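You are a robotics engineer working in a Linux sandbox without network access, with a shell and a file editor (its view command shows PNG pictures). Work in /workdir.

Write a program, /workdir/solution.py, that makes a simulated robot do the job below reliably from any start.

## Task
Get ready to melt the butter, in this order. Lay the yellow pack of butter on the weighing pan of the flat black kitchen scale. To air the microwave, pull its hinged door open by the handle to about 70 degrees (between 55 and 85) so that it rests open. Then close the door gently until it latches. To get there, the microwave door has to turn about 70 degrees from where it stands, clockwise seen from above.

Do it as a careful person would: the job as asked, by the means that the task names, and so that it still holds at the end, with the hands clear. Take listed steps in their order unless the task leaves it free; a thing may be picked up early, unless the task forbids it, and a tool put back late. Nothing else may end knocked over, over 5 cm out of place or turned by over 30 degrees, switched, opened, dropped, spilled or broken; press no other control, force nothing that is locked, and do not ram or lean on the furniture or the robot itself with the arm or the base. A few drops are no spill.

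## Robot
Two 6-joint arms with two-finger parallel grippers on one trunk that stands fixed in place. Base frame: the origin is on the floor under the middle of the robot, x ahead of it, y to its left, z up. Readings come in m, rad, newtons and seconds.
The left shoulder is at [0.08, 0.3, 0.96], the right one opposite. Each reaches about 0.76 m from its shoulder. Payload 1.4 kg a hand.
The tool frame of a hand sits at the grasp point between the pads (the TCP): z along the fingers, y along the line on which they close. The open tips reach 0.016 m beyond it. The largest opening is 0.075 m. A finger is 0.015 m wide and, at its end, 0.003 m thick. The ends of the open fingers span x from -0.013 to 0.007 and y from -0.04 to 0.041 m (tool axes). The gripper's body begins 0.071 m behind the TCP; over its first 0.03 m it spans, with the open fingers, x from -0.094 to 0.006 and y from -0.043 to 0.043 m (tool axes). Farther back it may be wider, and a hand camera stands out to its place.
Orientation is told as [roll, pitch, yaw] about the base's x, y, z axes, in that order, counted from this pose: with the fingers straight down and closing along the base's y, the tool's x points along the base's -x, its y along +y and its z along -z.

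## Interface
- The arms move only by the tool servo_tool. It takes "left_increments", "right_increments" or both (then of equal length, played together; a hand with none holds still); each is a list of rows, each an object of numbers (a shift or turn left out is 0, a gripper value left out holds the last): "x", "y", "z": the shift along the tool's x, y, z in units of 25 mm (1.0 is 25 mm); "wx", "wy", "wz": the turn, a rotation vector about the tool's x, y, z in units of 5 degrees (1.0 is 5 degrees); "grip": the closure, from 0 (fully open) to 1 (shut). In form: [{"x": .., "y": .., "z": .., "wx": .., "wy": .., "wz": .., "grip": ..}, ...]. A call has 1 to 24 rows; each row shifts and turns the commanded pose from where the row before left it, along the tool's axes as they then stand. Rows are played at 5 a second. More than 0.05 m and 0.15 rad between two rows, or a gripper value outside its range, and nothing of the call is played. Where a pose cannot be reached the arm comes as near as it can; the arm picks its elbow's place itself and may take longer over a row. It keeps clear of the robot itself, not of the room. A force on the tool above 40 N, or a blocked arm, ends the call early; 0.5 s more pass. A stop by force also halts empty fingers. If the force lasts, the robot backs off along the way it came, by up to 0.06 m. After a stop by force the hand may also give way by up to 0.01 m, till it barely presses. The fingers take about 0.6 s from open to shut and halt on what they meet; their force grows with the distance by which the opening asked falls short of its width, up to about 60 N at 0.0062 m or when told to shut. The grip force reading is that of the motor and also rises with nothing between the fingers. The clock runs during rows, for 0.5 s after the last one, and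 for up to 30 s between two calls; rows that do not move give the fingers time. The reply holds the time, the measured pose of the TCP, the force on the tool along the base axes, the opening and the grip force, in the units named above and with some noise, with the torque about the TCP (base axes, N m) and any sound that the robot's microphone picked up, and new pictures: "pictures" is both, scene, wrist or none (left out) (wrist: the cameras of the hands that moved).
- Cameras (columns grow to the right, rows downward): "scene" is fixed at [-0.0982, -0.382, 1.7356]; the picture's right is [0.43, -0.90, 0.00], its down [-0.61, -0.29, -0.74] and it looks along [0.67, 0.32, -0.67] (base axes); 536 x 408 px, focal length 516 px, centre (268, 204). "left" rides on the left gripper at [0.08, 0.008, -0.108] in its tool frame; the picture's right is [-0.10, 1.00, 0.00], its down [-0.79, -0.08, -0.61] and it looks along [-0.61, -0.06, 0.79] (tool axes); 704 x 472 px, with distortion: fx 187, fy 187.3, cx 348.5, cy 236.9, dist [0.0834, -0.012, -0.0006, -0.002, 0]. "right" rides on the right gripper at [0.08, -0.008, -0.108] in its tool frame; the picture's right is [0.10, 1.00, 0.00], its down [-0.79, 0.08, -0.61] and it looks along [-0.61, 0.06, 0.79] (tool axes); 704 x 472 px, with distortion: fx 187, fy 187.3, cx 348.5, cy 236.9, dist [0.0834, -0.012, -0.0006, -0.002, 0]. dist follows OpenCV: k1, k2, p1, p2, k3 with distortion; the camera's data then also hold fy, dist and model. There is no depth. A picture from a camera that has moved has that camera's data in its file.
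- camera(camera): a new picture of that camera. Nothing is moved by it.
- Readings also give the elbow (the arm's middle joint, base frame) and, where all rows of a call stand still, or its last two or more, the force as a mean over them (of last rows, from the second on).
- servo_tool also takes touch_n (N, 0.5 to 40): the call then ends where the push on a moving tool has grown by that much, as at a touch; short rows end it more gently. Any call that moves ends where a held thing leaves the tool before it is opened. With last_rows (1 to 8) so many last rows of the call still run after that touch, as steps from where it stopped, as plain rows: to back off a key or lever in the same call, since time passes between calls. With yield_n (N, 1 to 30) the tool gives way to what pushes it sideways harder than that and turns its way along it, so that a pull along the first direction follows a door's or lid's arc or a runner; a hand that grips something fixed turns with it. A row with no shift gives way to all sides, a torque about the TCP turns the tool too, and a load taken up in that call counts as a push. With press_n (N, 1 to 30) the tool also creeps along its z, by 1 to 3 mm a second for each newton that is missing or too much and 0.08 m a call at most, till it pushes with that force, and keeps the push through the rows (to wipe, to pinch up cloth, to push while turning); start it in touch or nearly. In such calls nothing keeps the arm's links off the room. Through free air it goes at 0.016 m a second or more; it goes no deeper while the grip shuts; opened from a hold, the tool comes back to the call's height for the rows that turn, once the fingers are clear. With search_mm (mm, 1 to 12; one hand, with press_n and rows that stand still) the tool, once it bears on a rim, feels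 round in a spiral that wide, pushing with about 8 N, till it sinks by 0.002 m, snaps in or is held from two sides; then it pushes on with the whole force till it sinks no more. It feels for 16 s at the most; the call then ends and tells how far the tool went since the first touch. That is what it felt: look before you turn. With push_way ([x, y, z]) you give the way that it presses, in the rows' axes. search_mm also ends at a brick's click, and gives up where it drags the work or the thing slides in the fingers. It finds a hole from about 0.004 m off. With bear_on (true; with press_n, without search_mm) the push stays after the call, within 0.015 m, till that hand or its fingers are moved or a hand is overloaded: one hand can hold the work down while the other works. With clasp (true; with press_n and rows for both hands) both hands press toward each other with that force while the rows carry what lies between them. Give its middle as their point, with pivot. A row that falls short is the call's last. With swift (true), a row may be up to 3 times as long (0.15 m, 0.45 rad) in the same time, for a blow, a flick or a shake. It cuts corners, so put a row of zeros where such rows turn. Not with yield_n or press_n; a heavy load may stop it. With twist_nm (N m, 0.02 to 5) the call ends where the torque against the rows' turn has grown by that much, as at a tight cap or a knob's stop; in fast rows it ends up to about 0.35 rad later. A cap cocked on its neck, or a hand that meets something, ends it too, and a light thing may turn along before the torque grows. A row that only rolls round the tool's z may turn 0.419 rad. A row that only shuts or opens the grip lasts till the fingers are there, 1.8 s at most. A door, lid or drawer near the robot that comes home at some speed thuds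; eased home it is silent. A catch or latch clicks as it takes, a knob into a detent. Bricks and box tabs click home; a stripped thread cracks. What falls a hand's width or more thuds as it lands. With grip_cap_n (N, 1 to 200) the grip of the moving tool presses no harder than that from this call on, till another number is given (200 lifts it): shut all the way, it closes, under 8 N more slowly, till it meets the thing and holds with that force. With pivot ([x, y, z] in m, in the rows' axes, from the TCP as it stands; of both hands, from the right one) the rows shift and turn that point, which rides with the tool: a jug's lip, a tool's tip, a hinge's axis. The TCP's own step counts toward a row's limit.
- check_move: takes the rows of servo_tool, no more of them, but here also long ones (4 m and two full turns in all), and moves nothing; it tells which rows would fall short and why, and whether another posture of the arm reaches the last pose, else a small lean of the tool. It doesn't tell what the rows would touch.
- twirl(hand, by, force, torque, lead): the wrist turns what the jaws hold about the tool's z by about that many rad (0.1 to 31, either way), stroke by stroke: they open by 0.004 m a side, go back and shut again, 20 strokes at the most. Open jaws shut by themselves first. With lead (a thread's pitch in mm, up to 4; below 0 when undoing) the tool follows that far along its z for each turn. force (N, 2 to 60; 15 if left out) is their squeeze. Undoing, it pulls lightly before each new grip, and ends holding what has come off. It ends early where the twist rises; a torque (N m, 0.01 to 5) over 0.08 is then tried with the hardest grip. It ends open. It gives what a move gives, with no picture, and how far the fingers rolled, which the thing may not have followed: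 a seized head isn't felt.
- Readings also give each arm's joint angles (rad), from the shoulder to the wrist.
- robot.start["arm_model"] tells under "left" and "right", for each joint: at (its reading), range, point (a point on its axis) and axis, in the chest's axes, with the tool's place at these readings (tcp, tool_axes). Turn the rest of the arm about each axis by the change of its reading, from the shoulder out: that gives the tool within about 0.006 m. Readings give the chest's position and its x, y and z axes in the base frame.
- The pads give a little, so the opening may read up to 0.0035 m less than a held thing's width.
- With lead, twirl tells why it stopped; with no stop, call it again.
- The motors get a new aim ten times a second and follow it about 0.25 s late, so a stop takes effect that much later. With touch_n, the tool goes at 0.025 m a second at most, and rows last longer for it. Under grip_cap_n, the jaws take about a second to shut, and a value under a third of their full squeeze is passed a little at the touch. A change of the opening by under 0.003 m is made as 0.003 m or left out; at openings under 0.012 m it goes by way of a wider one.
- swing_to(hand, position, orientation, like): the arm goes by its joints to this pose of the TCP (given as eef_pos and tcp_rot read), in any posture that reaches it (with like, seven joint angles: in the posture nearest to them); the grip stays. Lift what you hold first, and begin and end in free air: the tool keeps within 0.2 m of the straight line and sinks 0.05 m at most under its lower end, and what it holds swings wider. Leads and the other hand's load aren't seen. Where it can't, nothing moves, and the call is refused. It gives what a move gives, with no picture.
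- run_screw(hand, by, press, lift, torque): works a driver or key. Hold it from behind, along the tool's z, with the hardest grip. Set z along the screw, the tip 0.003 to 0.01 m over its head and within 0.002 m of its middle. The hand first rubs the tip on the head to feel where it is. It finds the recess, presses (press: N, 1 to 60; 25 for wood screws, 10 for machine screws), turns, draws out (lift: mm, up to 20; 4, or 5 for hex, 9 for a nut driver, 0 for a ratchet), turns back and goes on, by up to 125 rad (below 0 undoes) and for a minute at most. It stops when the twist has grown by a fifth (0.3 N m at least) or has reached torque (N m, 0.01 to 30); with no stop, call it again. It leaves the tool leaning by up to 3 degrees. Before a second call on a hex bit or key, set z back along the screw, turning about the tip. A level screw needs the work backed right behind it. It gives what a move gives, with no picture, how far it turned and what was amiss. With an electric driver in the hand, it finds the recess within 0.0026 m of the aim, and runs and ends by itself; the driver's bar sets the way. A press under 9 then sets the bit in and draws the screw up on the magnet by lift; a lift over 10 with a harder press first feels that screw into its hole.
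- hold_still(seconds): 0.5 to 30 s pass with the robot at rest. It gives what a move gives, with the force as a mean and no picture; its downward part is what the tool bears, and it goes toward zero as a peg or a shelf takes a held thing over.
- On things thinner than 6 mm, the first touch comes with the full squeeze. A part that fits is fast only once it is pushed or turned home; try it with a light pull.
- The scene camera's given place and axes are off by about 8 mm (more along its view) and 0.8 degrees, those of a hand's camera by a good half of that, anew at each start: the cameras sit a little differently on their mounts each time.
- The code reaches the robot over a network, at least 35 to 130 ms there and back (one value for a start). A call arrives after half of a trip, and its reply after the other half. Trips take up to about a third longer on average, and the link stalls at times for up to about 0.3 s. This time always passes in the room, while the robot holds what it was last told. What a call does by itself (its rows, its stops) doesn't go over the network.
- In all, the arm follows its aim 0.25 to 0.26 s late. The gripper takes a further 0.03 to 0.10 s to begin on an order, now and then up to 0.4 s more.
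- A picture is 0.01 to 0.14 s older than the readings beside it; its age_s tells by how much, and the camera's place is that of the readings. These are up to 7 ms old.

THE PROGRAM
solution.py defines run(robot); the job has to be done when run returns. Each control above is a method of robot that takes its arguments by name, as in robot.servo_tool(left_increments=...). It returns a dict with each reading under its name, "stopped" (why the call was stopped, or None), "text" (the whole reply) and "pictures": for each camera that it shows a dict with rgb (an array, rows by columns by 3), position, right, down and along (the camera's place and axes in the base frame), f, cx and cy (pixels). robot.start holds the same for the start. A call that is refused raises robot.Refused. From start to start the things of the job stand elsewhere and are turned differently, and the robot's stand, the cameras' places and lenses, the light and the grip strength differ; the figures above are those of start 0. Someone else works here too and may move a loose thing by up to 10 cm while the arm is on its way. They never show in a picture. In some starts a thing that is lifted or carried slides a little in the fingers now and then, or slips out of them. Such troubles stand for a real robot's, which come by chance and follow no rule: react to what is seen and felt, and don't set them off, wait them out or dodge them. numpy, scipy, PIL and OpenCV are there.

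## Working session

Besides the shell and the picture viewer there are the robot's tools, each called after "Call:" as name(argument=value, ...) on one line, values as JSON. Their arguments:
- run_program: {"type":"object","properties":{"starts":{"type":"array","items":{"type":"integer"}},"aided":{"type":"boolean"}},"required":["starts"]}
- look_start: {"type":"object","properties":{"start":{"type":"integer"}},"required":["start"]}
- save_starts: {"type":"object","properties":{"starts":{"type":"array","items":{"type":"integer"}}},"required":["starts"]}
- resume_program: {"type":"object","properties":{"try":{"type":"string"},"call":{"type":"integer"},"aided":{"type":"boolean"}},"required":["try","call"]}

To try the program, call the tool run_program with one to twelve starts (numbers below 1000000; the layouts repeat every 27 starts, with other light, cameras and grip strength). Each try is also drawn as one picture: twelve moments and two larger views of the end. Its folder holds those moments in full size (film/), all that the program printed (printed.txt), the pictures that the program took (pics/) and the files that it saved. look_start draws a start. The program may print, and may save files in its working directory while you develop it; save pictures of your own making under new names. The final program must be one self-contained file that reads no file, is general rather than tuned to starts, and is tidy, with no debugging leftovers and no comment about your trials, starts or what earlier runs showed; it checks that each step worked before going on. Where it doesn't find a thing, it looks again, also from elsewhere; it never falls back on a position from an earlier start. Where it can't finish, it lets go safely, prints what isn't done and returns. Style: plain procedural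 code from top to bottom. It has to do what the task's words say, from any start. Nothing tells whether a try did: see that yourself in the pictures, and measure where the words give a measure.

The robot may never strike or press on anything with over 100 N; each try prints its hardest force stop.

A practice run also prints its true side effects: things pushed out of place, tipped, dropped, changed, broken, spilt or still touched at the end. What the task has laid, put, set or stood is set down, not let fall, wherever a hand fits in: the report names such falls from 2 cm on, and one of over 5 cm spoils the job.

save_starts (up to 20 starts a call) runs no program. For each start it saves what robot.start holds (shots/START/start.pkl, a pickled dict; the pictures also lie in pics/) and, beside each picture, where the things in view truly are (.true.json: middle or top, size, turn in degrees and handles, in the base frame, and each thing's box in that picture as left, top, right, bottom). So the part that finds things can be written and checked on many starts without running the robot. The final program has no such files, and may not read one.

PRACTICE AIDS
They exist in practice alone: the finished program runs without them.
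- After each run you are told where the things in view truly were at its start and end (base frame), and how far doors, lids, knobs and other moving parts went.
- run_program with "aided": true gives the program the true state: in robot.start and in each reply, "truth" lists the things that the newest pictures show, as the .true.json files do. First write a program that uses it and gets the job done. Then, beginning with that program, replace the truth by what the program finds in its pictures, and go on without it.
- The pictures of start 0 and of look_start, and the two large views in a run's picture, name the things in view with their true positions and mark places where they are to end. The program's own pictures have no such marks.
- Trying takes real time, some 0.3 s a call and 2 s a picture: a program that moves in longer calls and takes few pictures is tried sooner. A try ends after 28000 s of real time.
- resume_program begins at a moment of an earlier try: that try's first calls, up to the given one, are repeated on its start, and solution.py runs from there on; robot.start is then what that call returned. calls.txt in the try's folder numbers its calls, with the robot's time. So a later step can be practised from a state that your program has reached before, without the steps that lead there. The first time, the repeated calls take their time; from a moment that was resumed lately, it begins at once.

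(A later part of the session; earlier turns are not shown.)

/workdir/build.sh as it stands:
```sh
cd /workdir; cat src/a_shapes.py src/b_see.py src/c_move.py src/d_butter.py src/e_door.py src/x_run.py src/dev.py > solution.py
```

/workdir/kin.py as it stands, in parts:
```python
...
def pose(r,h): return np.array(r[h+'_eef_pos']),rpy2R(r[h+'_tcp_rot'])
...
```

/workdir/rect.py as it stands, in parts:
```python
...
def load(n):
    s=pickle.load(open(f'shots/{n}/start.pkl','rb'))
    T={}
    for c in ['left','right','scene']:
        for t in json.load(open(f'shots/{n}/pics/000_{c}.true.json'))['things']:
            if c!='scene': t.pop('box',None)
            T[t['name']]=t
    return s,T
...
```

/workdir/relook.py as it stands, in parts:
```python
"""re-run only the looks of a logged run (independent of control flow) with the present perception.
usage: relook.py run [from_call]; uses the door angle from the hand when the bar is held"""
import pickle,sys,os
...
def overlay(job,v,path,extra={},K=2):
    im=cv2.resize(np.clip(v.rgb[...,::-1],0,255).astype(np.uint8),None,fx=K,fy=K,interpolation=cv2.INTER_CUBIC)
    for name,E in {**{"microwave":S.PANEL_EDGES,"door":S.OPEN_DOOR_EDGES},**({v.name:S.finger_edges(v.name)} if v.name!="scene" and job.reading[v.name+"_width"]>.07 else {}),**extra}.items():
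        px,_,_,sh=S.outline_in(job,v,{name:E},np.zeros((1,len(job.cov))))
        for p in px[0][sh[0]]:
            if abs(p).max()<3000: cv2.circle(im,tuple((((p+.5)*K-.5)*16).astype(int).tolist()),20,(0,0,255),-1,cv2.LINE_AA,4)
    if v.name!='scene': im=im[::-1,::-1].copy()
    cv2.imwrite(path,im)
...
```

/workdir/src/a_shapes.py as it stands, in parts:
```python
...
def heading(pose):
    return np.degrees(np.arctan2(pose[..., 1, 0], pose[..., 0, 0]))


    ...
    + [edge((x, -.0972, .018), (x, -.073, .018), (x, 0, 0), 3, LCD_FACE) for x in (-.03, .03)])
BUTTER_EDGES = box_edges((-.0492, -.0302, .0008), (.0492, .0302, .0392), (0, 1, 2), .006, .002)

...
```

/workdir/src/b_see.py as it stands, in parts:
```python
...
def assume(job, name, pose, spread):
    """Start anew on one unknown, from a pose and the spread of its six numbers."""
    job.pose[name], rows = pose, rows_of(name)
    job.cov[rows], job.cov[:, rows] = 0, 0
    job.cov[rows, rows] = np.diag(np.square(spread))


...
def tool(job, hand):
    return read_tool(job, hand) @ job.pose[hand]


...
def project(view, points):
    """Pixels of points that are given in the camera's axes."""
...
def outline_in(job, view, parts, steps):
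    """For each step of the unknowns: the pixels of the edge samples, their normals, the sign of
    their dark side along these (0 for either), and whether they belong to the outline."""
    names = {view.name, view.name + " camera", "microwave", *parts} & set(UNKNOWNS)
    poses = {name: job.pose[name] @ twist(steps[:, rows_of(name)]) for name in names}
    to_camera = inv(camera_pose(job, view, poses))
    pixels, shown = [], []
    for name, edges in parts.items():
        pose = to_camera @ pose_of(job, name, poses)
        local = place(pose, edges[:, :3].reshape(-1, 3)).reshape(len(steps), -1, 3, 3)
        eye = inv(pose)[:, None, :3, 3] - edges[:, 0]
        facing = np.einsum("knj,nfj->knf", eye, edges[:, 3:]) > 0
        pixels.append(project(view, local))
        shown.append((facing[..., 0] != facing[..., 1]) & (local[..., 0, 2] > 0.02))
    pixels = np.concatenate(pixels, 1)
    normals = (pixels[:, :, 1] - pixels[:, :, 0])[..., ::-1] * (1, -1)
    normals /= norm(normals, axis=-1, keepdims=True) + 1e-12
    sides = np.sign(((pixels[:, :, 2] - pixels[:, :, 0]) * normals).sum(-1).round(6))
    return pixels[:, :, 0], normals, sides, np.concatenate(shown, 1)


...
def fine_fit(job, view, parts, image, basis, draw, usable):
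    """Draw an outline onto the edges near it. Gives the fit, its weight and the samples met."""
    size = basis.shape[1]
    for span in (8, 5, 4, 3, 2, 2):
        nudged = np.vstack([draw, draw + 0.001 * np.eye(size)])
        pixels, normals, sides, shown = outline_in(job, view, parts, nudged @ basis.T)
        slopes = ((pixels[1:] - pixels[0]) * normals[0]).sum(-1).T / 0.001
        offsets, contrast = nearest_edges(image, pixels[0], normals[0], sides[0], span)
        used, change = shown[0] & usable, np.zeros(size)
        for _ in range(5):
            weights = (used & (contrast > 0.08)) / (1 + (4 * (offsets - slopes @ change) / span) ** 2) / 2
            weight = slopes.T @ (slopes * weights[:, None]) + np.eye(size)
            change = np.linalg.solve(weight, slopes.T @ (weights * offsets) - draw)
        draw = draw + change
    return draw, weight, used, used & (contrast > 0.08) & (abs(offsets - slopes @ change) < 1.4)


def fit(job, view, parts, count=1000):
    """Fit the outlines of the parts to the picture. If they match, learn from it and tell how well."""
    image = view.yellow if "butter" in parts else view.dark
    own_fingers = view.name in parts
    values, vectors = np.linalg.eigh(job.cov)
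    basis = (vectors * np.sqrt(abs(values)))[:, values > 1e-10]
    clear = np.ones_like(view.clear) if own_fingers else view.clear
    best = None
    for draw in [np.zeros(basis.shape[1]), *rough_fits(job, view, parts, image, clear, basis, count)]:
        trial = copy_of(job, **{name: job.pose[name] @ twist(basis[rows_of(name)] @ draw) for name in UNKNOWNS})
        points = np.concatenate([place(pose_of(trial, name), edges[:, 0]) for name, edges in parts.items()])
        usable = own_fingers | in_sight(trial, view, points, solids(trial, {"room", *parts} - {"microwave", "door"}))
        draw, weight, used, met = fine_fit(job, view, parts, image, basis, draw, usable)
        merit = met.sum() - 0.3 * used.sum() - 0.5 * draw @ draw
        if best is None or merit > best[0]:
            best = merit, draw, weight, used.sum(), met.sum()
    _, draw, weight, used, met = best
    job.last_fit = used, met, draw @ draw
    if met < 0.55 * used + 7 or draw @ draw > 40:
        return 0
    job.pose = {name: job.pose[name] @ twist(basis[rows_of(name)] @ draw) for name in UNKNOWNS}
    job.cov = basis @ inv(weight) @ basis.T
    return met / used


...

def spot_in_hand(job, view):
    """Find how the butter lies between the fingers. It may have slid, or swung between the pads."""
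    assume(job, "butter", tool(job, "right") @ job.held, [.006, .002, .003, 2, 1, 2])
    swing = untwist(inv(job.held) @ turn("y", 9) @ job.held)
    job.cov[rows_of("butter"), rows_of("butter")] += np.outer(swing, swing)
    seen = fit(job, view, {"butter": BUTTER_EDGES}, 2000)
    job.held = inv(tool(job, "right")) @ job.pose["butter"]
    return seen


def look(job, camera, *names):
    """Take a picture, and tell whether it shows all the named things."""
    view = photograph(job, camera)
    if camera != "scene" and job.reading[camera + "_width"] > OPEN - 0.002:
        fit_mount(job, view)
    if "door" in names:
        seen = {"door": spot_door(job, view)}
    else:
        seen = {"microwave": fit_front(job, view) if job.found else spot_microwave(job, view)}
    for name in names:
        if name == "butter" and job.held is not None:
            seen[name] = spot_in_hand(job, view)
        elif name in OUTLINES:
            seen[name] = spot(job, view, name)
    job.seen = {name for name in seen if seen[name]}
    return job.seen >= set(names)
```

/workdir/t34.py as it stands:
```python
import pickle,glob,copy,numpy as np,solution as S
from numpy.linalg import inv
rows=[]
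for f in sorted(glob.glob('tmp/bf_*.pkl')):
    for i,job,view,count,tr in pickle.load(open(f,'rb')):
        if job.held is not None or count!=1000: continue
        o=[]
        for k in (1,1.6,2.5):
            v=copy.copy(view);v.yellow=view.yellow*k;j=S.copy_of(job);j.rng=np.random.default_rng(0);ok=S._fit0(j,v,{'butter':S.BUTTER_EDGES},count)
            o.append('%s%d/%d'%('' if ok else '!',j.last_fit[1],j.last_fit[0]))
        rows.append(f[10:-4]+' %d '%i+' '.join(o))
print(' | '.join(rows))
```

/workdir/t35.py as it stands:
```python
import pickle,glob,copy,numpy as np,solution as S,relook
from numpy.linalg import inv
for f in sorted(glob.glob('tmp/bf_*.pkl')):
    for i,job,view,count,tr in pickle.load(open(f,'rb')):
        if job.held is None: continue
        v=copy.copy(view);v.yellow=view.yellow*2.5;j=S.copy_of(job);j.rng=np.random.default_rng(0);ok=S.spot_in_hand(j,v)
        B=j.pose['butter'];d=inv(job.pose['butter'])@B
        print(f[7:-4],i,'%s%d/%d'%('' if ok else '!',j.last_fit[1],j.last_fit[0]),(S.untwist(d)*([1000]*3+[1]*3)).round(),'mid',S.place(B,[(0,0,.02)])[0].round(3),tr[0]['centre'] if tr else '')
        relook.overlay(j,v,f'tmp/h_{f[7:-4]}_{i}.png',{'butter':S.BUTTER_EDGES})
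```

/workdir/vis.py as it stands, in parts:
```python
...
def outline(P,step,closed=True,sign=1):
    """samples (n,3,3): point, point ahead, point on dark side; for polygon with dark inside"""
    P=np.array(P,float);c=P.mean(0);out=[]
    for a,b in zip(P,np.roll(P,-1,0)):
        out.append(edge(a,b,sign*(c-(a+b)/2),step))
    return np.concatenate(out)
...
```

View /workdir/tmp/m.png

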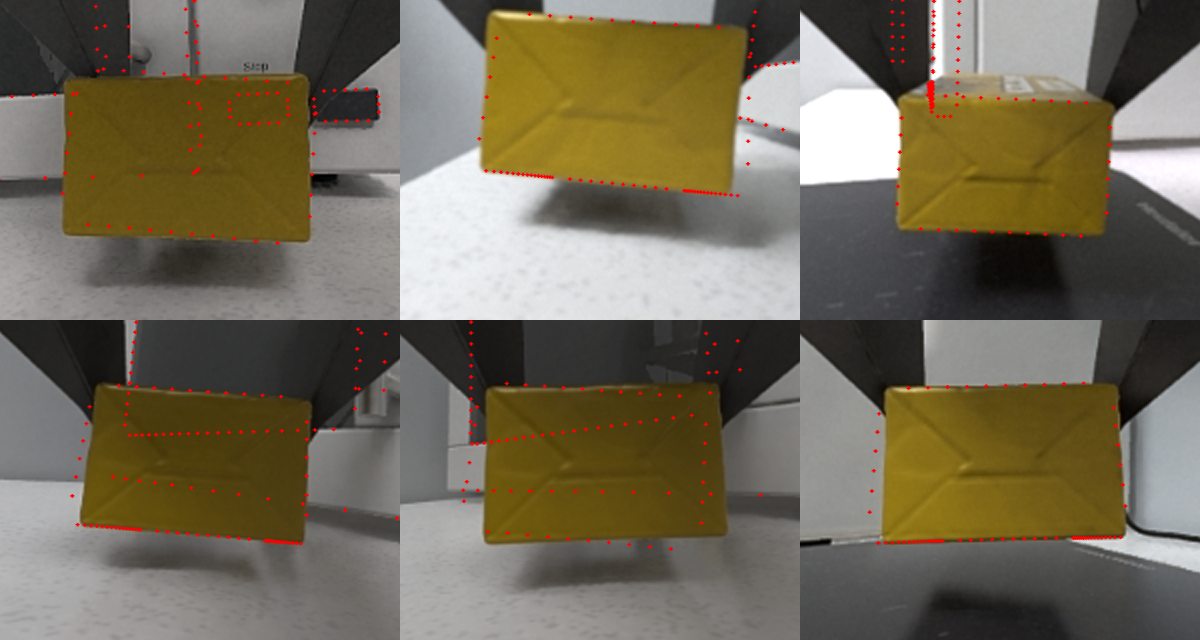

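```bash
cd /workdir && python - <<'E'
p='src/b_see.py';s=open(p).read()
s=s.replace('''    their dark side along these (0 for either), and whether they belong to the outline."""''','''    their dark side along these (0 for either), and how much they count: nothing unless they
    belong to the outline, and little on an edge that is seen end-on."""''')
s=s.replace('''        pixels.append(project(view, local))
        shown.append((facing[..., 0] != facing[..., 1]) & (local[..., 0, 2] > 0.02))
''','''        across = norm(np.cross(eye, edges[:, 1] - edges[:, 0]), axis=-1) / (0.001 * norm(eye, axis=-1))
        pixels.append(project(view, local))
        shown.append((facing[..., 0] != facing[..., 1]) * (local[..., 0, 2] > 0.02)
                     * np.clip((across - 0.2) / 0.3, 0.05, 1))
''')
s=s.replace("used, change = shown[0] & usable, np.zeros(size)","used, change = shown[0] * usable, np.zeros(size)")
s=s.replace("weights = (used & (contrast > 0.08)) / (1","weights = (used > 0) * (contrast > 0.08) / (1")
s=s.replace("return draw, weight, used, used & (contrast > 0.08) & (abs(offsets - slopes @ change) < 1.4)","return draw, weight, used.sum(), used[(contrast > 0.08) & (abs(offsets - slopes @ change) < 1.4)].sum()")
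s=s.replace("merit = met.sum() - 0.3 * used.sum() - 0.5 * draw @ draw","merit = met - 0.3 * used - 0.5 * draw @ draw")
s=s.replace("best = merit, draw, weight, used.sum(), met.sum()","best = merit, draw, weight, used, met")
s=s.replace('''    """Draw an outline onto the edges near it. Gives the fit, its weight and the samples met."""''','''    """Draw an outline onto the edges near it. Gives the fit, its weight, and the counts of samples used and met."""''')
old=s[s.index('def spot_in_hand('):s.index('def look(')]
new='''def spot_in_hand(job, view):
    """Find how the butter lies between the fingers. It may have slid, or turned between the pads."""
    assume(job, "butter", tool(job, "right") @ job.held, [.006, .003, .003, 2, 4, 4])
    seen = fit(job, view, {"butter": BUTTER_EDGES}, 2000)
    job.held = inv(tool(job, "right")) @ job.pose["butter"]
    return seen


'''
s=s.replace(old,new);open(p,'w').write(s)
p='src/a_shapes.py';s=open(p).read()
s=s.replace("(0, 1, 2), .006, .002)","(0, 1, 2), .0045, .002)");open(p,'w').write(s)
for p in ('relook.py','replay.py'):
    s=open(p).read().replace("px[0][sh[0]]","px[0][sh[0]>0]");open(p,'w').write(s)
p='t34.py';s=open(p).read().replace("for k in (1,1.6,2.5)","for k in (2.5,)").replace("j.last_fit[0]))\n","j.last_fit[0])+(' %.0f'%((S.heading(j.pose['butter'])-tr[0]['turn']+90)%180-90) if ok and tr and 'turn' in tr[0] else ''))\n");open(p,'w').write(s)
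E
sh build.sh; python t35.py; python t34.py; python -c "
import pickle;print(pickle.load(open('/workdir/tmp/bf_011_start14.pkl','rb'))[0][4])"
```

```text
011_start14 19 29/35 [-0. -0. -0.  3.  1.  2.] mid [ 0.667 -0.208  0.946] [0.658, -0.203, 0.947]
011_start14 25 36/36 [ 0.  1. -1.  1.  0. -2.] mid [ 0.591 -0.454  0.965] [0.587, -0.451, 0.968]
011_start18 18 38/38 [ 1.  1.  1.  1.  3. -2.] mid [ 0.565 -0.283  0.944] [0.572, -0.286, 0.939]
011_start18 22 37/39 [-1. -0. -1.  0.  1. -1.] mid [ 0.525 -0.53   0.97 ] [0.534, -0.527, 0.964]
011_start18 25 38/39 [-2. -0.  0.  0.  1. -1.] mid [ 0.53  -0.523  0.969] [0.538, -0.522, 0.963]
011_start18 45 46/46 [ 1.  0. -0.  0.  0. -0.] mid [ 0.547 -0.528  0.962] [0.553, -0.529, 0.959]
011_start18 47 46/46 [ 0.  0. -0.  0. -0. -0.] mid [ 0.524 -0.527  0.973] [0.531, -0.527, 0.972]
011_start2 18 40/40 [-1. -0.  3. -0. -2. -0.] mid [ 0.594 -0.222  0.942] [0.592, -0.223, 0.942]
011_start2 61 40/40 [ 0. -0.  1. -5. -2. -2.] mid [ 0.652 -0.216  0.939] [0.651, -0.216, 0.941]
011_start2 65 39/39 [-0. -1.  1. -1.  0. -0.] mid [ 0.501 -0.428  0.975] [0.5, -0.43, 0.975]
011_start2 67 39/39 [ 0. -0.  0. -0.  0.  0.] mid [ 0.503 -0.43   0.969] [0.502, -0.432, 0.968]
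011_start24 18 40/40 [-0.  0.  1.  1.  1.  5.] mid [ 0.625 -0.267  0.943] [0.633, -0.26, 0.943]
011_start24 22 38/38 [ 0. -1. -0. -0. -0.  2.] mid [ 0.558 -0.42   0.972] [0.568, -0.409, 0.973]
011_start24 24 38/38 [ 0. -0.  0.  0. -0.  0.] mid [ 0.557 -0.427  0.97 ] [0.567, -0.417, 0.971]
011_start8 29 30/30 [ 2. -0.  2.  0. -2. -1.] mid [ 0.68  -0.168  0.942] [0.68, -0.166, 0.944]
011_start8 34 32/35 [-0. -0.  0.  0.  0.  1.] mid [ 0.556 -0.502  0.972] [0.554, -0.499, 0.988]
012_start3 33 32/32 [1. 1. 1. 0. 1. 1.] mid [ 0.712 -0.08   0.944] [0.716, -0.079, 0.942]
012_start3 61 32/32 [0. 2. 0. 0. 1. 1.] mid [ 0.711 -0.085  0.944] [0.714, -0.085, 0.943]
012_start3 79 31/31 [ 2.  1.  3.  0. -1. -1.] mid [ 0.713 -0.084  0.943] [0.716, -0.086, 0.942]
012_start3 98 !16/32 [ 0. -0.  0. -0.  0. -0.] mid [ 0.716 -0.088  0.944] [0.717, -0.091, 0.943]
012_start3 102 25/32 [1. 2. 1. 3. 0. 2.] mid [ 0.643 -0.428  0.969] [0.647, -0.429, 0.969]
_start14 7 69/80 | _start14 9 62/66 | _start14 31 56/63 | _start18 8 62/69 | _start18 10 48/51 | _start18 32 57/61 | _start18 35 79/88 | _start18 37 75/81 | _start18 51 85/88 | _start2 7 66/73 | _start2 10 49/54 | _start2 28 !9/32 | _start2 30 48/60 | _start2 33 !25/74 | _start2 35 63/76 | _start2 38 66/66 | _start2 41 62/68 | _start2 44 47/52 | _start2 46 47/60 | _start2 48 65/66 | _start2 51 66/74 | _start2 53 52/56 | _start2 72 63/67 | _start24 7 69/76 | _start24 9 56/59 | _start24 29 72/80 | _start3 8 !16/57 | _start3 10 70/74 | _start3 13 19/19 | _start3 14 49/74 | _start3 17 76/81 | _start8 8 76/83 | _start8 11 !6/70 | _start8 13 76/76 | _start8 17 55/55 | _start8 19 63/66 | _start8 21 49/50 | _start8 40 41/46 | _start3 12 88/88 | _start3 16 63/69 | _start3 21 52/52 | _start3 24 46/47 | _start3 38 46/47 | _start3 41 51/51 | _start3 43 45/47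 | _start3 45 !33/75 | _start3 48 50/50 | _start3 52 42/48 | _start3 65 47/48 | _start3 68 49/50 | _start3 70 45/47 | _start3 84 46/47 | _start3 87 50/51 | _start3 89 40/47 | _start3 107 50/53
[{'name': 'butter pack', 'centre': [0.661, -0.203, 0.93], 'size': [0.1, 0.062, 0.04], 'yaw': 133.0, 'tilt': 0, 'foot_top_z': [0.91, 0.95]}]
```

```bash
cd /workdir && wc -l src/*.py && cat src/c_move.py
```

```text
  198 src/a_shapes.py
  403 src/b_see.py
  153 src/c_move.py
  233 src/d_butter.py
   56 src/dev.py
  112 src/e_door.py
   26 src/x_run.py
    8 src/x_survey.py
 1189 total
# ---------------------------------------------------------------- reach and clearance

IMPOSSIBLE = 100  # the cost of a pose that collides or is out of reach


def posture(hand, poses):
    """For tool poses: the reach to spare, the least turn left in a joint, and points on the arm."""
    up = np.array([0, 0, 1.0])
    side, forward = poses[:, :3, 0], poses[:, :3, 2]
    wrist = poses[:, :3, 3] - OFFSET * side - HAND * forward
    out = (wrist - SHOULDER[hand]) * (1, 1, 0)
    out /= norm(out, axis=1, keepdims=True)

    def raised(angle):
        return np.cos(angle)[:, None] * out + np.sin(angle)[:, None] * up

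    pitch = np.arctan2(forward[:, 2], (forward * out).sum(1))
    swing = np.arcsin(np.clip((forward * np.cross(up, out)).sum(1), -1, 1))
    under = raised(pitch - np.pi / 2)
    roll = np.arctan2((side * np.cross(forward, under)).sum(1), (side * under).sum(1))
    shoulder, bend = SHOULDER[hand] + 0.02 * out, wrist - WRIST * raised(pitch)
    span = bend - shoulder
    length = norm(span, axis=1)
    fold = np.arccos(np.clip((length ** 2 - UPPER_ARM ** 2 - FOREARM ** 2) / (2 * UPPER_ARM * FOREARM), -1, 1))
    lift = (np.arctan2(span[:, 2], (span * out).sum(1))
            + np.arctan2(FOREARM * np.sin(fold), UPPER_ARM + FOREARM * np.cos(fold)))
    elbow = shoulder + UPPER_ARM * raised(lift)
    slack = np.min([1.536 - abs(lift - fold - pitch - 0.24), 1.536 - abs(swing), 2.059 - abs(roll),
                    2.81 - fold, 3.1 - lift, lift + 0.48], 0)
    crook = elbow + 0.06 * raised(lift - fold + 1.33)
    links = [(shoulder + elbow) / 2, elbow, *np.linspace(crook, bend, 8), wrist, wrist - 0.055 * under]
    return UPPER_ARM + FOREARM - length, slack, np.stack(links, 1)


def gap_to(boxes, centres, radii):
    """The least gap between the boxes and each set of balls."""
    points = centres.reshape(-1, 3)
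    least = np.full(len(points), 1.0)
    for pose, low, high in boxes:
        local = place(inv(pose), points).T
        beyond = np.maximum(np.array(low)[:, None] - local, local - np.array(high)[:, None])
        least = np.minimum(least, norm(np.maximum(beyond, 0), axis=0) + np.minimum(beyond.max(0), 0))
    return (least.reshape(centres.shape[:-1]) - radii).min(-1)


def room_for(job, hand, poses, balls, boxes):
    """For true tool poses: the gap to the nearest box, and the reach to spare (both in metres;
    a joint near its stop counts as little reach)."""
    shape, poses = poses.shape[:-2], poses.reshape(-1, 4, 4)
    reach, slack, links = posture(hand, poses @ inv(job.pose[hand]))
    reach = np.minimum(reach, 0.15 * slack)
    near = reach > -0.02
    centres = np.concatenate([place(poses[near], balls[:, :3]), links[near]], 1)
    gap = np.full(len(poses), -0.05)
    gap[near] = gap_to(boxes, centres, np.append(balls[:, 3], LINK_RADII))
    return gap.reshape(shape), reach.reshape(shape)


def strain(gap, reach, wanted):
    """A cost that grows as the gap falls under the wanted one, or the reach runs out."""
    return ((np.maximum(wanted - gap, 0) / 0.004) ** 2 + (np.maximum(0.02 - reach, 0) / 0.012) ** 2
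            + IMPOSSIBLE * ((gap < 0) | (reach < 0)))


def laden(job, hand):
    """The balls of a hand as it is, with the butter if it holds that."""
    balls = hand_balls(job.reading[hand + "_width"])
    if job.held is None:
        return balls
    return np.vstack([balls, np.column_stack([place(job.held, BUTTER_BALLS[:, :3]), BUTTER_BALLS[:, 3]])])


# ---------------------------------------------------------------- moving

def play(job, hand, rows, **options):
    """Play rows, and tell whether they ran to their end with the arm touching nothing."""
    before, told = tool(job, hand), len(job.heard)
    for first in range(0, len(rows), 24):
        job.reading = job.robot.servo_tool(**{hand + "_increments": rows[first:first + 24]}, **options)
        job.heard += job.reading["text"]
        if job.reading["stopped"]:
            break
    distance, angle = apart(before, tool(job, hand))
    doubt(job, hand, np.sqrt(min(1, distance / 0.15 + angle / 40)) * np.array([.0035] * 3 + [.6, 1, .6]))
    if job.held is not None:
        job.pose["butter"] = tool(job, hand) @ job.held
    return not job.reading["stopped"] and "leant on" not in job.heard[told:]


def follow(job, hand, goals, speed=0.1, **options):
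    """Move the true tool through the goals on straight lines."""
    rows, last = [], read_tool(job, hand)
    for goal in goals:
        goal = goal @ inv(job.pose[hand])
        distance, angle = apart(last, goal)
        for pose in between(last, goal, int(max(5 * distance / speed, angle / (50 * speed))) + 1):
            step = untwist(inv(last) @ pose) / ([0.025] * 3 + [5] * 3)
            rows.append(dict(zip(("x", "y", "z", "wx", "wy", "wz"), step.tolist())))
            last = pose
    return play(job, hand, rows, **options)


def settle(job, hand, goal, within):
    """The soft joints stop short of their aim: make up for it in small moves."""
    for _ in range(5):
        distance, angle = apart(tool(job, hand), goal)
        if distance < within and angle < 1.5:
            return True
        if distance > 0.03 or not follow(job, hand, [goal], 0.04):
            return False
    return apart(tool(job, hand), goal)[0] < 3 * within


def set_opening(job, hand, width, **options):
    play(job, hand, [{"grip": float(1 - width / OPEN)}, {}, {}], **options)
    return job.reading[hand + "_width"]


def exposure(job, poses):
    """By how much the held butter would be too high or too near the counter's edge, if it fell."""
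    butter = inv(pose_of(job, "microwave")) @ poses @ job.held
    return np.maximum(WORKTOP[0][1] + 0.04 - butter[..., 1, 3], butter[..., 2, 3] - COUNTER - 0.041)


def travel(job, hand, goal):
    """Go to the goal by two waypoints that keep the arm clear. The butter is carried low."""
    start, carrying = tool(job, hand), job.held is not None
    balls, boxes = laden(job, hand), solids(job, ["butter"] if carrying else [])
    end_gaps, end_reach = room_for(job, hand, np.array([start, goal]), balls, boxes)
    spread = np.array([.04, .04, .008, 0, 0, 15] if carrying else [.05, .05, .05, 10, 10, 15])
    plain, detour = between(start, goal, 3)[:2], np.zeros((1, 2, 6))
    for scatter, count in ((0, 1), (1, 60), (1, 60), (.5, 60), (.5, 60), (.25, 60)):
        detours = np.vstack([detour, detour + scatter * spread * job.rng.normal(size=(count, 2, 6))])
        ways = frame(plain[:, :3, 3]) @ twist(detours) @ frame(axes=plain[:, :3, :3])
        stops = np.concatenate([np.broadcast_to(start, (len(ways), 1, 4, 4)), ways,
                                np.broadcast_to(goal, (len(ways), 1, 4, 4))], 1)
        path = between(stops[:, :-1], stops[:, 1:], 8).reshape(len(ways), -1, 4, 4)
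        gap, reach = room_for(job, hand, path, balls, boxes)
        wanted = np.min([end_gaps[0] + 0.15 * apart(start, path)[0], end_gaps[1] + 0.15 * apart(goal, path)[0]], 0)
        lack = np.maximum(np.minimum(wanted, 0.014 if carrying else 0.04) - gap, min(0.015, *end_reach) - reach).max(1)
        if carrying:
            lack = np.maximum(lack, exposure(job, path).max(1) - max(0, exposure(job, start)))
        best = np.argmin(40 * np.maximum(lack, 0) + 0.05 * ((detours / np.maximum(spread, 1e-6)) ** 2).sum((1, 2)) ** 0.5)
        detour = detours[best:best + 1]
        if lack[best] < 0.002:
            break
    job.last_travel = lack[best], gap[best].min(), reach[best].min(), end_gaps
    if (end_gaps[1] < -0.003 or gap[best].min() < min(0.004, *(end_gaps - 0.003))
            or reach[best].min() < min(0, end_reach[0]) - 0.005):
        raise RuntimeError(f"the {hand} arm has no clear way")
    return follow(job, hand, [*ways[best], goal], 0.07 if carrying else 0.12) and settle(job, hand, goal, 0.005)
```

```bash
cd /workdir && cat src/d_butter.py
```

```text
# ---------------------------------------------------------------- looking around

FRONT_VIEWS = [shift(.37, -.3, 1.14) @ aim(0, 75), shift(.33, -.25, 1.15) @ aim(20, 78),
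               shift(.35, -.38, 1.15) @ aim(-15, 78)]
COUNTER_VIEWS = [shift(.38, -.33, 1.09) @ aim(0, 30), shift(.42, -.2, 1.09) @ aim(15, 35),
                 shift(.36, -.42, 1.09) @ aim(-25, 30)]


def find_microwave(job):
    start = tool(job, "right")
    follow(job, "right", [shift(z=max(0, 1 - start[2, 3])) @ start])
    for viewpoint in FRONT_VIEWS:
        follow(job, "right", [viewpoint])
        if look(job, "right", "microwave"):
            return
    raise RuntimeError("the microwave is not to be seen")


def survey_counter(job):
    """Look for the scale and the butter from one viewpoint after the other."""
    missing = ["scale", "butter"]
    for viewpoint in COUNTER_VIEWS:
        travel(job, "right", viewpoint)
        for camera in ("right", "scene"):
            look(job, camera, *missing)
            missing = [name for name in missing if name not in job.seen]
            if not missing:
                return
    raise RuntimeError(f"the {missing[0]} is not to be seen")


# ---------------------------------------------------------------- the butter

LIFT = 0.016  # of the butter's underside over the counter, when it is taken
CARRY_HEIGHT = 0.019  # and over the pan, when it gets there
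BUTTER_GRIP, BUTTER_PRESS = 30, 4  # newtons
AWKWARD = 11  # the cost of a grip beyond which the butter is rather drawn nearer first


def backed_off(poses, share=1.0):
    return shift(z=0.03 * share) @ poses @ shift(z=-0.06 * share)


def handling_cost(job, poses, lift):
    """What it costs the arm to come to these tool poses at the butter, to lift it, or to leave it."""
    stages = np.stack([poses, lift @ poses, backed_off(poses, 0.5), backed_off(poses)])
    gap, reach = room_for(job, "right", stages, hand_balls(OPEN), solids(job, ["butter"]))
    return strain(gap.min(0), reach.min(0), 0.012)


def clear_of_keys(job):
    """The shift that takes the butter off the microwave's front, so that it can be lifted."""
    front = pose_of(job, "microwave")
    x, y, _ = place(inv(front) @ job.pose["butter"], BUTTER_BALLS[:, :3]).T
    return shift(*-front[:3, 1] * np.max(y + 0.033, initial=0, where=x < PANEL[1][0] + 0.015))


def laying_choices(job, grips):
    """Butter poses on the pan, and what each costs the arm with each of the grips."""
    x, y, yaw = grid((-.008, 0, .008), (-.012, 0), np.arange(0, 360, 15))
    lying = job.pose["scale"] @ shift(PAN[0] + x, PAN[1] + y, PAN[2]) @ turn("z", yaw)
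    return lying, handling_cost(job, lying @ grips[:, None], shift(z=CARRY_HEIGHT)) + np.hypot(x, y) / 0.015


def grip_choices(tilts, offsets, heights):
    """Grips (tool poses in the butter's frame), the same once the shut fingers have squared the
    butter up, and how awkward each is in itself."""
    end, lean, skew, tilt, along, height = grid((0, 180), (-7, 0, 7), np.arange(-14, 15, 7), tilts, offsets, heights)
    middle = shift(along, 0, height) @ aim(0, tilt)
    grips = turn("z", end) @ shift(along, 0, height) @ turn("z", skew) @ turn("x", lean) @ aim(0, tilt)
    balls = hand_balls(OPEN)
    beside = gap_to([(frame(), *BUTTER)], place(grips, balls[:, :3]), balls[:, 3])
    cost = ((np.maximum(0.005 - beside, 0) / 0.0015) ** 2 + abs(lean) / 5 + abs(skew) / 6
            + (along / 0.015) ** 2 + 50 * height + ((tilt - 35) / 40) ** 2)
    fair = cost < AWKWARD
    return grips[fair], (turn("z", end) @ middle)[fair], cost[fair]


def choose_grip(job):
    """The grip that suits both taking and laying best, the same grip squared up, and its cost."""
    grips, squared, cost = grip_choices(np.arange(-20, 71, 5), np.arange(-.03, .02, .0075), (.024, .029, .034))
    cost += handling_cost(job, job.pose["butter"] @ grips, shift(z=LIFT) @ clear_of_keys(job))
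    order = cost.argsort()
    few = order[np.sort(np.unique(squared[order].round(4), axis=0, return_index=True)[1])[:60]]
    total = cost[few] + laying_choices(job, squared[few])[1].min(1)
    best = few[total.argmin()]
    job.last_grip = untwist(inv(squared[best]) @ grips[best])[3:].round(), squared[best][:3, 3], np.degrees(np.arccos(-squared[best][2, 2])).round(), cost[best], total.min() - cost[best]
    return grips[best], squared[best], total.min()


def choose_drag(job):
    """The shift along the counter that brings the butter to where it is easy to take."""
    x, y = grid(np.arange(-.12, .13, .02), np.arange(-.12, .13, .02))
    way = between(job.pose["butter"], shift(x, y) @ job.pose["butter"], 3)
    gap_now, gap = (gap_to(solids(job, ["butter", "room"]), place(poses, BUTTER_BALLS[:, :3]), BUTTER_BALLS[:, 3])
                    for poses in (job.pose["butter"], way))
    inset = (inv(pose_of(job, "microwave")) @ way[:, -1])[:, 1, 3] - WORKTOP[0][1]
    free = (inset > 0.055) & (gap.min(1) > min(gap_now, 0.01) - 0.001)
    grips, _, awkwardness = grip_choices((10, 30, 45, 55), (-.0075, .0075), (.032,))
    cost = strain(gap[:, -1], 1, 0.02) + abs(np.hypot(x, y) - 0.04) / 0.04 + 10 * IMPOSSIBLE * ~free
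    cost[free] += (awkwardness + handling_cost(job, way[free, -1:] @ grips, shift(z=LIFT))).min(1)
    job.last_grip = x[cost.argmin()], y[cost.argmin()], cost.min()
    if cost.min() > IMPOSSIBLE:
        raise RuntimeError("there is no place where the hand can take the butter")
    return shift(x, y)[cost.argmin()]


def choose_touch(job, drag):
    """The tool pose that sets the shut fingertips on the butter's top, with room for the drag."""
    along, yaw, tilt, roll = grid(np.arange(-.03, .04, .01), np.arange(-50, 71, 10), np.arange(20, 76, 5),
                                  np.arange(-75, 76, 25))
    tips = (job.pose["butter"] @ shift(along, 0, BUTTER[1][2]))[:, :3, 3]
    poses = frame(tips) @ aim(yaw, tilt) @ turn("z", roll) @ shift(z=-FINGERTIP)
    stages = np.stack([shift(z=0.03) @ poses, poses, drag @ poses, shift(z=0.03) @ drag @ poses])
    gap, reach = room_for(job, "right", stages, hand_balls(0), solids(job, ["butter"]))
    cost = strain(gap.min(0), reach.min(0), 0.02) + (along / 0.02) ** 2 + (tilt / 60) ** 2 + abs(roll) / 60
    job.last_grip = job.last_grip, [round(v[cost.argmin()], 3) for v in (along, yaw, tilt, roll, gap.min(0), reach.min(0), cost)]
    if cost.min() > IMPOSSIBLE:
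        raise RuntimeError("the butter lies out of the hand's reach")
    return poses[cost.argmin()]


def still_there(job, planned):
    """Look at the butter, and tell whether it lies about where the move was planned for."""
    seen = look(job, "right", "butter")
    distance, angle = apart(planned, job.pose["butter"])
    return seen and distance < 0.012 and angle < 8


def drag_butter(job):
    """Press the shut fingertips on the butter and draw it over the counter."""
    planned, drag = job.pose["butter"], choose_drag(job)
    on_top = choose_touch(job, drag)
    set_opening(job, "right", 0, grip_cap_n=BUTTER_GRIP)
    if travel(job, "right", shift(z=0.03) @ on_top) and still_there(job, planned):
        over = shift(z=0.012) @ job.pose["butter"] @ inv(planned) @ on_top
        if follow(job, "right", [over], 0.04) and settle(job, "right", over, 0.004):
            here, down = tool(job, "right"), -read_tool(job, "right")[2, :3]
            follow(job, "right", [here] * 8 + [drag @ here], 0.04, press_n=BUTTER_PRESS, push_way=down.tolist())
            assume(job, "butter", drag @ job.pose["butter"], [.012, .012, .001, 0, 0, 12])
        follow(job, "right", [shift(z=0.035) @ tool(job, "right")], 0.05)


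def holds_butter(job):
    return job.held is not None and 0.052 < job.reading["right_width"] < 0.07


def level_at(job, height):
    """The tool pose that holds the butter level where it is, with its underside at that height."""
    butter = tool(job, "right") @ job.held
    return shift(*butter[:2, 3], height) @ turn("z", heading(butter)) @ inv(job.held)


def set_butter_down(job):
    """Lower the butter onto what is under it, open the fingers and draw back."""
    ground = job.pose["scale"][2, 3] + PAN[2] * rests_on_scale(job, job.pose["butter"][:3, 3])
    for _ in range(3):
        if holds_butter(job) and job.pose["butter"][2, 3] > ground + 0.001:
            follow(job, "right", [level_at(job, ground - 0.002)], 0.02)
    job.held = None
    set_opening(job, "right", OPEN)
    follow(job, "right", [backed_off(tool(job, "right"))], 0.06)
    x, y = job.pose["butter"][:2, 3]
    assume(job, "butter", shift(x, y, ground) @ turn("z", heading(job.pose["butter"])), [.005, .005, .002, 0, 0, 4])


def take_butter(job, grip, squared):
    """Come to the butter in stages, with a look before each, grip it and lift it a little."""
    planned = job.pose["butter"]
    if not travel(job, "right", backed_off(planned @ grip)):
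        return False
    if job.reading["right_width"] < OPEN - 0.002:
        set_opening(job, "right", OPEN)
    for share, within in ((0.5, 0.004), (0, 0.0025)):
        there = still_there(job, planned)
        goal = backed_off(job.pose["butter"] @ grip, share)
        if not (there and follow(job, "right", [goal], 0.05) and settle(job, "right", goal, within)):
            follow(job, "right", [backed_off(planned @ grip)], 0.06)
            return False
    set_opening(job, "right", 0, grip_cap_n=BUTTER_GRIP)
    job.held = inv(squared)
    job.pose["butter"] = tool(job, "right") @ job.held
    clear = clear_of_keys(job) @ tool(job, "right")
    lifted = shift(z=LIFT) @ clear
    if (holds_butter(job) and follow(job, "right", [shift(z=0.003) @ clear, lifted], 0.04)
            and settle(job, "right", lifted, 0.005) and holds_butter(job)):
        return True
    set_butter_down(job)
    return False


def off_pan(job):
    """How far the butter's underside is from the middle of the pan; a tilt counts too."""
    pose = shift(*-PAN) @ inv(job.pose["scale"]) @ job.pose["butter"]
    return max(norm(pose[:3, 3]), 0.2 * norm(pose[:2, 2]))


def look_at_butter(job):
    """Look at the butter and, when it is by the pan, at the scale too."""
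    if off_pan(job) > 0.05:
        return look(job, "right", "butter")
    return look(job, "right", "butter", "scale") or (job.seen >= {"butter"} and look(job, "scene", "scale"))


def lay_butter(job):
    """Carry the butter until the pictures show it over the pan, and set it down."""
    for _ in range(5):
        look_at_butter(job)
        lying, cost = laying_choices(job, inv(job.held)[None])
        distance, angle = apart(job.pose["butter"], shift(z=CARRY_HEIGHT) @ lying)
        best = np.argmin(cost[0] + angle / 40 + distance / 0.05)
        if not holds_butter(job) or cost.min() > IMPOSSIBLE or (distance[best] < 0.007 and angle[best] < 10):
            break
        if not travel(job, "right", shift(z=CARRY_HEIGHT) @ lying[best] @ inv(job.held)):
            break
    set_butter_down(job)


def weigh_butter(job):
    survey_counter(job)
    for _ in range(12):
        if off_pan(job) < 0.022:
            return
        grip, squared, cost = choose_grip(job)
        if cost > AWKWARD:
            drag_butter(job)
        elif take_butter(job, grip, squared):
            lay_butter(job)
        if not look_at_butter(job):
            survey_counter(job)
    raise RuntimeError("the butter does not come to lie on the pan")
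```

```bash
cd /workdir && cat src/e_door.py src/x_run.py src/dev.py build.sh
```

```text
# ---------------------------------------------------------------- the door

# Neither arm reaches the handle all along its arc, so the door changes hands on the way.
HANDOVER, AIRING = 27, 70
BAR_OPENING = 0.034
BAR_GRIP = 40  # newtons
PARKED = {"right": FRONT_VIEWS[0], "left": shift(.28, .22, .88) @ aim(-20, 10)}


def find_door(job, hand):
    """Measure the door's angle with this hand's camera, or else with the others."""
    for camera in (hand, "scene", "left" if hand == "right" else "right"):
        if look(job, camera, "door"):
            return door_angle(job)
    raise RuntimeError("the door is not to be seen")


def on_bar(job, angle, grip):
    """The tool at the handle with the door at that angle. It keeps its heading all along the arc."""
    return pose_of(job, "microwave") @ turn("z", -angle) @ shift(*BAR[:2]) @ turn("z", angle) @ grip


def choose_bar_grip(job, hand, target):
    """The grip on the bar, and the angle at or a little short of the target, with the most room."""
    yaw, pitch, height, short = grid(np.arange(-20, 66, 3), (0, 8, 15), (1.025, 1.045, 1.065, 1.09), (0, .004, .008))
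    grips = shift(z=height) @ aim(90 + yaw, 90 + pitch) @ shift(z=-short)
    ends = np.arange(60, target + 1, 2) if target == AIRING else np.array([target])
    balls, held, free = hand_balls(BAR_OPENING), [], []
    for angle in np.append(np.linspace(door_angle(job), ends[0], 4)[:-1], ends):
        turned = copy_of(job, door=turn("z", -angle))
        poses = on_bar(job, angle, grips) @ shift(z=-np.array([[0], [0.05], [0.1]]))
        costs = strain(*room_for(job, hand, poses, balls, solids(turned, ["handle"])), 0.012)
        held.append(costs[0])
        free.append(costs[1:].max(0))
    cost = np.maximum.accumulate(held)[3:] + free[0] + free[3:] + (target - ends[:, None]) / 4
    cost += pitch / 15 + short / 0.006 + abs(height - BAR[2]) / 0.06
    end, best = np.unravel_index(cost.argmin(), cost.shape)
    job.last_grip = [v[best] for v in (yaw, pitch, height, short)], ends[end], np.array(held)[:, best], free[0][best], free[3 + end][best], cost.min()
    return grips[best], ends[end]


def holds_bar(job, hand):
    return abs(job.reading[hand + "_width"] - BAR_WIDTH) < 0.005


def take_bar(job, hand, grip):
    """Come to the handle in stages, with a look before each, and grip it."""
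    travel(job, hand, on_bar(job, door_angle(job), grip) @ shift(z=-0.1))
    for back in (0.045, 0):
        goal = on_bar(job, find_door(job, hand), grip) @ shift(z=-back)
        set_opening(job, hand, BAR_OPENING)
        if not (follow(job, hand, [goal], 0.05) and settle(job, hand, goal, 0.003)):
            return False
    set_opening(job, hand, 0, grip_cap_n=BAR_GRIP)
    return holds_bar(job, hand)


def lead_door(job, hand, grip, target, speed):
    """Lead the gripped handle along its arc, and note where the door has got to."""
    start = door_angle(job)
    arc = on_bar(job, np.linspace(start, target, int(abs(target - start) / 2.5) + 2)[1:], grip)
    went = follow(job, hand, arc, speed) and holds_bar(job, hand)
    x, y, _ = place(inv(pose_of(job, "microwave")) @ tool(job, hand) @ inv(grip), [(0, 0, grip[2, 3])])[0]
    assume(job, "door", turn("z", np.degrees(np.arctan2(y, x) - np.arctan2(BAR[1], BAR[0]))), [0] * 5 + [1])
    return went


def swing_door(job, hand, target):
    """Take the door by its handle, turn it to the target angle, let go and see where it stands."""
    grip, target = choose_bar_grip(job, hand, target)
    way = np.sign(target - door_angle(job))
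    if take_bar(job, hand, grip) and lead_door(job, hand, grip, target - 4 * way, 0.04):
        job.heard = ""
        for _ in range(5):
            if not lead_door(job, hand, grip, target or -1, 0.015):
                lead_door(job, hand, grip, door_angle(job) - 2 * way, 0.015)
                break
            if "click" in job.heard or (target and way * (target - door_angle(job)) < 0.7):
                break
    set_opening(job, hand, BAR_OPENING)
    follow(job, hand, [tool(job, hand) @ shift(z=-0.09)], 0.05)
    set_opening(job, hand, OPEN)
    find_door(job, hand)


def air_microwave(job):
    fit_mount(job, photograph(job, "left"))
    for _ in range(7):
        if door_angle(job) < HANDOVER - 5:
            swing_door(job, "right", HANDOVER)
            continue
        travel(job, "right", PARKED["right"])
        swing_door(job, "left", AIRING)
        first = door_angle(job)
        job.robot.hold_still(seconds=4)
        if abs(find_door(job, "left") - first) < 2 and 57 < door_angle(job) < 83:
            return
    raise RuntimeError("the door does not rest open")


def shut_microwave(job):
    for _ in range(7):
        if door_angle(job) > HANDOVER + 5:
            swing_door(job, "left", HANDOVER)
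            continue
        travel(job, "left", PARKED["left"])
        swing_door(job, "right", 0)
        if "click" in job.heard and abs(door_angle(job)) < 1.2:
            return
    raise RuntimeError("the door was not heard to latch")


# ---------------------------------------------------------------- the job

def let_go(job):
    """Put down or release whatever the hands hold, and draw them back from it."""
    if job.held is not None:
        set_butter_down(job)
    for hand in ("right", "left"):
        if job.reading[hand + "_width"] < OPEN - 0.005:
            set_opening(job, hand, BAR_OPENING)
            follow(job, hand, [tool(job, hand) @ shift(z=-0.06)], 0.05)


def run(robot):
    job = new_job(robot)
    to_do = ["lay the butter on the scale", "open the microwave's door", "shut the door"]
    try:
        find_microwave(job)
        for step in (weigh_butter, air_microwave, shut_microwave):
            step(job)
            to_do.pop(0)
        to_do.append("see that the butter is still on the pan")
        weigh_butter(job)
        print("Done: the butter is on the scale, and the microwave is aired and latched.")
    except (RuntimeError, robot.Refused) as trouble:
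        let_go(job)
        print(f"Not done: {'; '.join(to_do)} ({trouble}).")


# ================================================================ development only
import pickle as _pk, time as _tm
np.set_printoptions(legacy='1.25', precision=4, suppress=True, linewidth=200)
_LOG = []
_DBG = []
def _p(*a): _DBG.append(' '.join(map(str, a)))
class _Rec:
    def __init__(s, r): s._r = r; s.start = r.start; s.Refused = r.Refused; _LOG.append(('start', {}, r.start))
    def __getattr__(s, k):
        f = getattr(s._r, k)
        def g(**kw):
            r = f(**kw); _LOG.append((k, kw, r))
            if k == 'servo_tool' and 'pictures' not in kw:
                h = 'left' if 'left_increments' in kw else 'right'
                t = r['text']; snd = [l for l in t.split('\n') if not l.startswith(('time', 'left', 'right', 'chest'))]
                _p('  #%d t%.1f %s %drows' % (len(_LOG) - 1, r['time'], h, len(kw[h + '_increments'])), np.array(r[h + '_eef_pos']), 'F', r[h + '_force'], 'w', r[h + '_width'], r[h + '_grip_force'], r['stopped'] or '', *[l for l in snd if not l.startswith('stops so far')])
            return r
        return g
_fit0 = fit
def _fmt(job, n):
    P = pose_of(job, n)
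    if n in ('right', 'left'): return '%s err %s %s mount %s' % (n, (untwist(job.pose[n])[:3] * 1000).round(1), untwist(job.pose[n])[3:].round(1), (untwist(job.pose[n + ' camera'])[:3] * 1000).round(1))
    if n == 'door': return 'door %.1f' % door_angle(job)
    return '%s %s %.1f' % (n, P[:3, 3], heading(P)) + (' tilt %.0f' % np.degrees(np.arccos(min(1, P[2, 2]))) if n == 'butter' else '')
def fit(job, view, parts, count=1000):
    t = _tm.time(); ok = _fit0(job, view, parts, count)
    _p('  #%d fit %s %s %d/%d chi %.0f %.1fs' % (len(_LOG) - 1, view.name, 'ok' if ok else 'NO', job.last_fit[1], job.last_fit[0], job.last_fit[2], _tm.time() - t), *[_fmt(job, n) for n in parts], _fmt(job, view.name) if 'microwave' in parts and view.name != 'scene' else '')
    return ok
_settle0 = settle
def settle(job, hand, goal, within=0.002):
    global follow
    f0 = follow
    def f(*a, **k):
        _p('     settle off', (untwist(inv(goal) @ tool(job, hand)) * ([1000] * 3 + [1] * 3)).round(1)); return f0(*a, **k)
    follow = f
    try: ok = _settle0(job, hand, goal, within)
    finally: follow = f0
    _p('     settled', ok, within, (untwist(inv(goal) @ tool(job, hand)) * ([1000] * 3 + [1] * 3)).round(1)); return ok
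_cbg = choose_bar_grip
def choose_bar_grip(job, hand, target):
    r = _cbg(job, hand, target); _p('   bar grip', hand, job.last_grip); return r
_cg = choose_grip
def choose_grip(job):
    try: return _cg(job)
    finally: _p('   butter grip', getattr(job, 'last_grip', None))
_cd = choose_touch
def choose_touch(job, drag):
    try: return _cd(job, drag)
    finally: _p('   butter drag', getattr(job, 'last_grip', None))
_run0 = run
def run(robot):
    try: _run0(_Rec(robot))
    finally:
        if type(robot).__name__ != 'R': _pk.dump(_LOG, open('log.pkl', 'wb')); open('dbg.txt', 'w').write('\n'.join(_DBG) + '\n')
cd /workdir; cat src/a_shapes.py src/b_see.py src/c_move.py src/d_butter.py src/e_door.py src/x_run.py src/dev.py > solution.py
```

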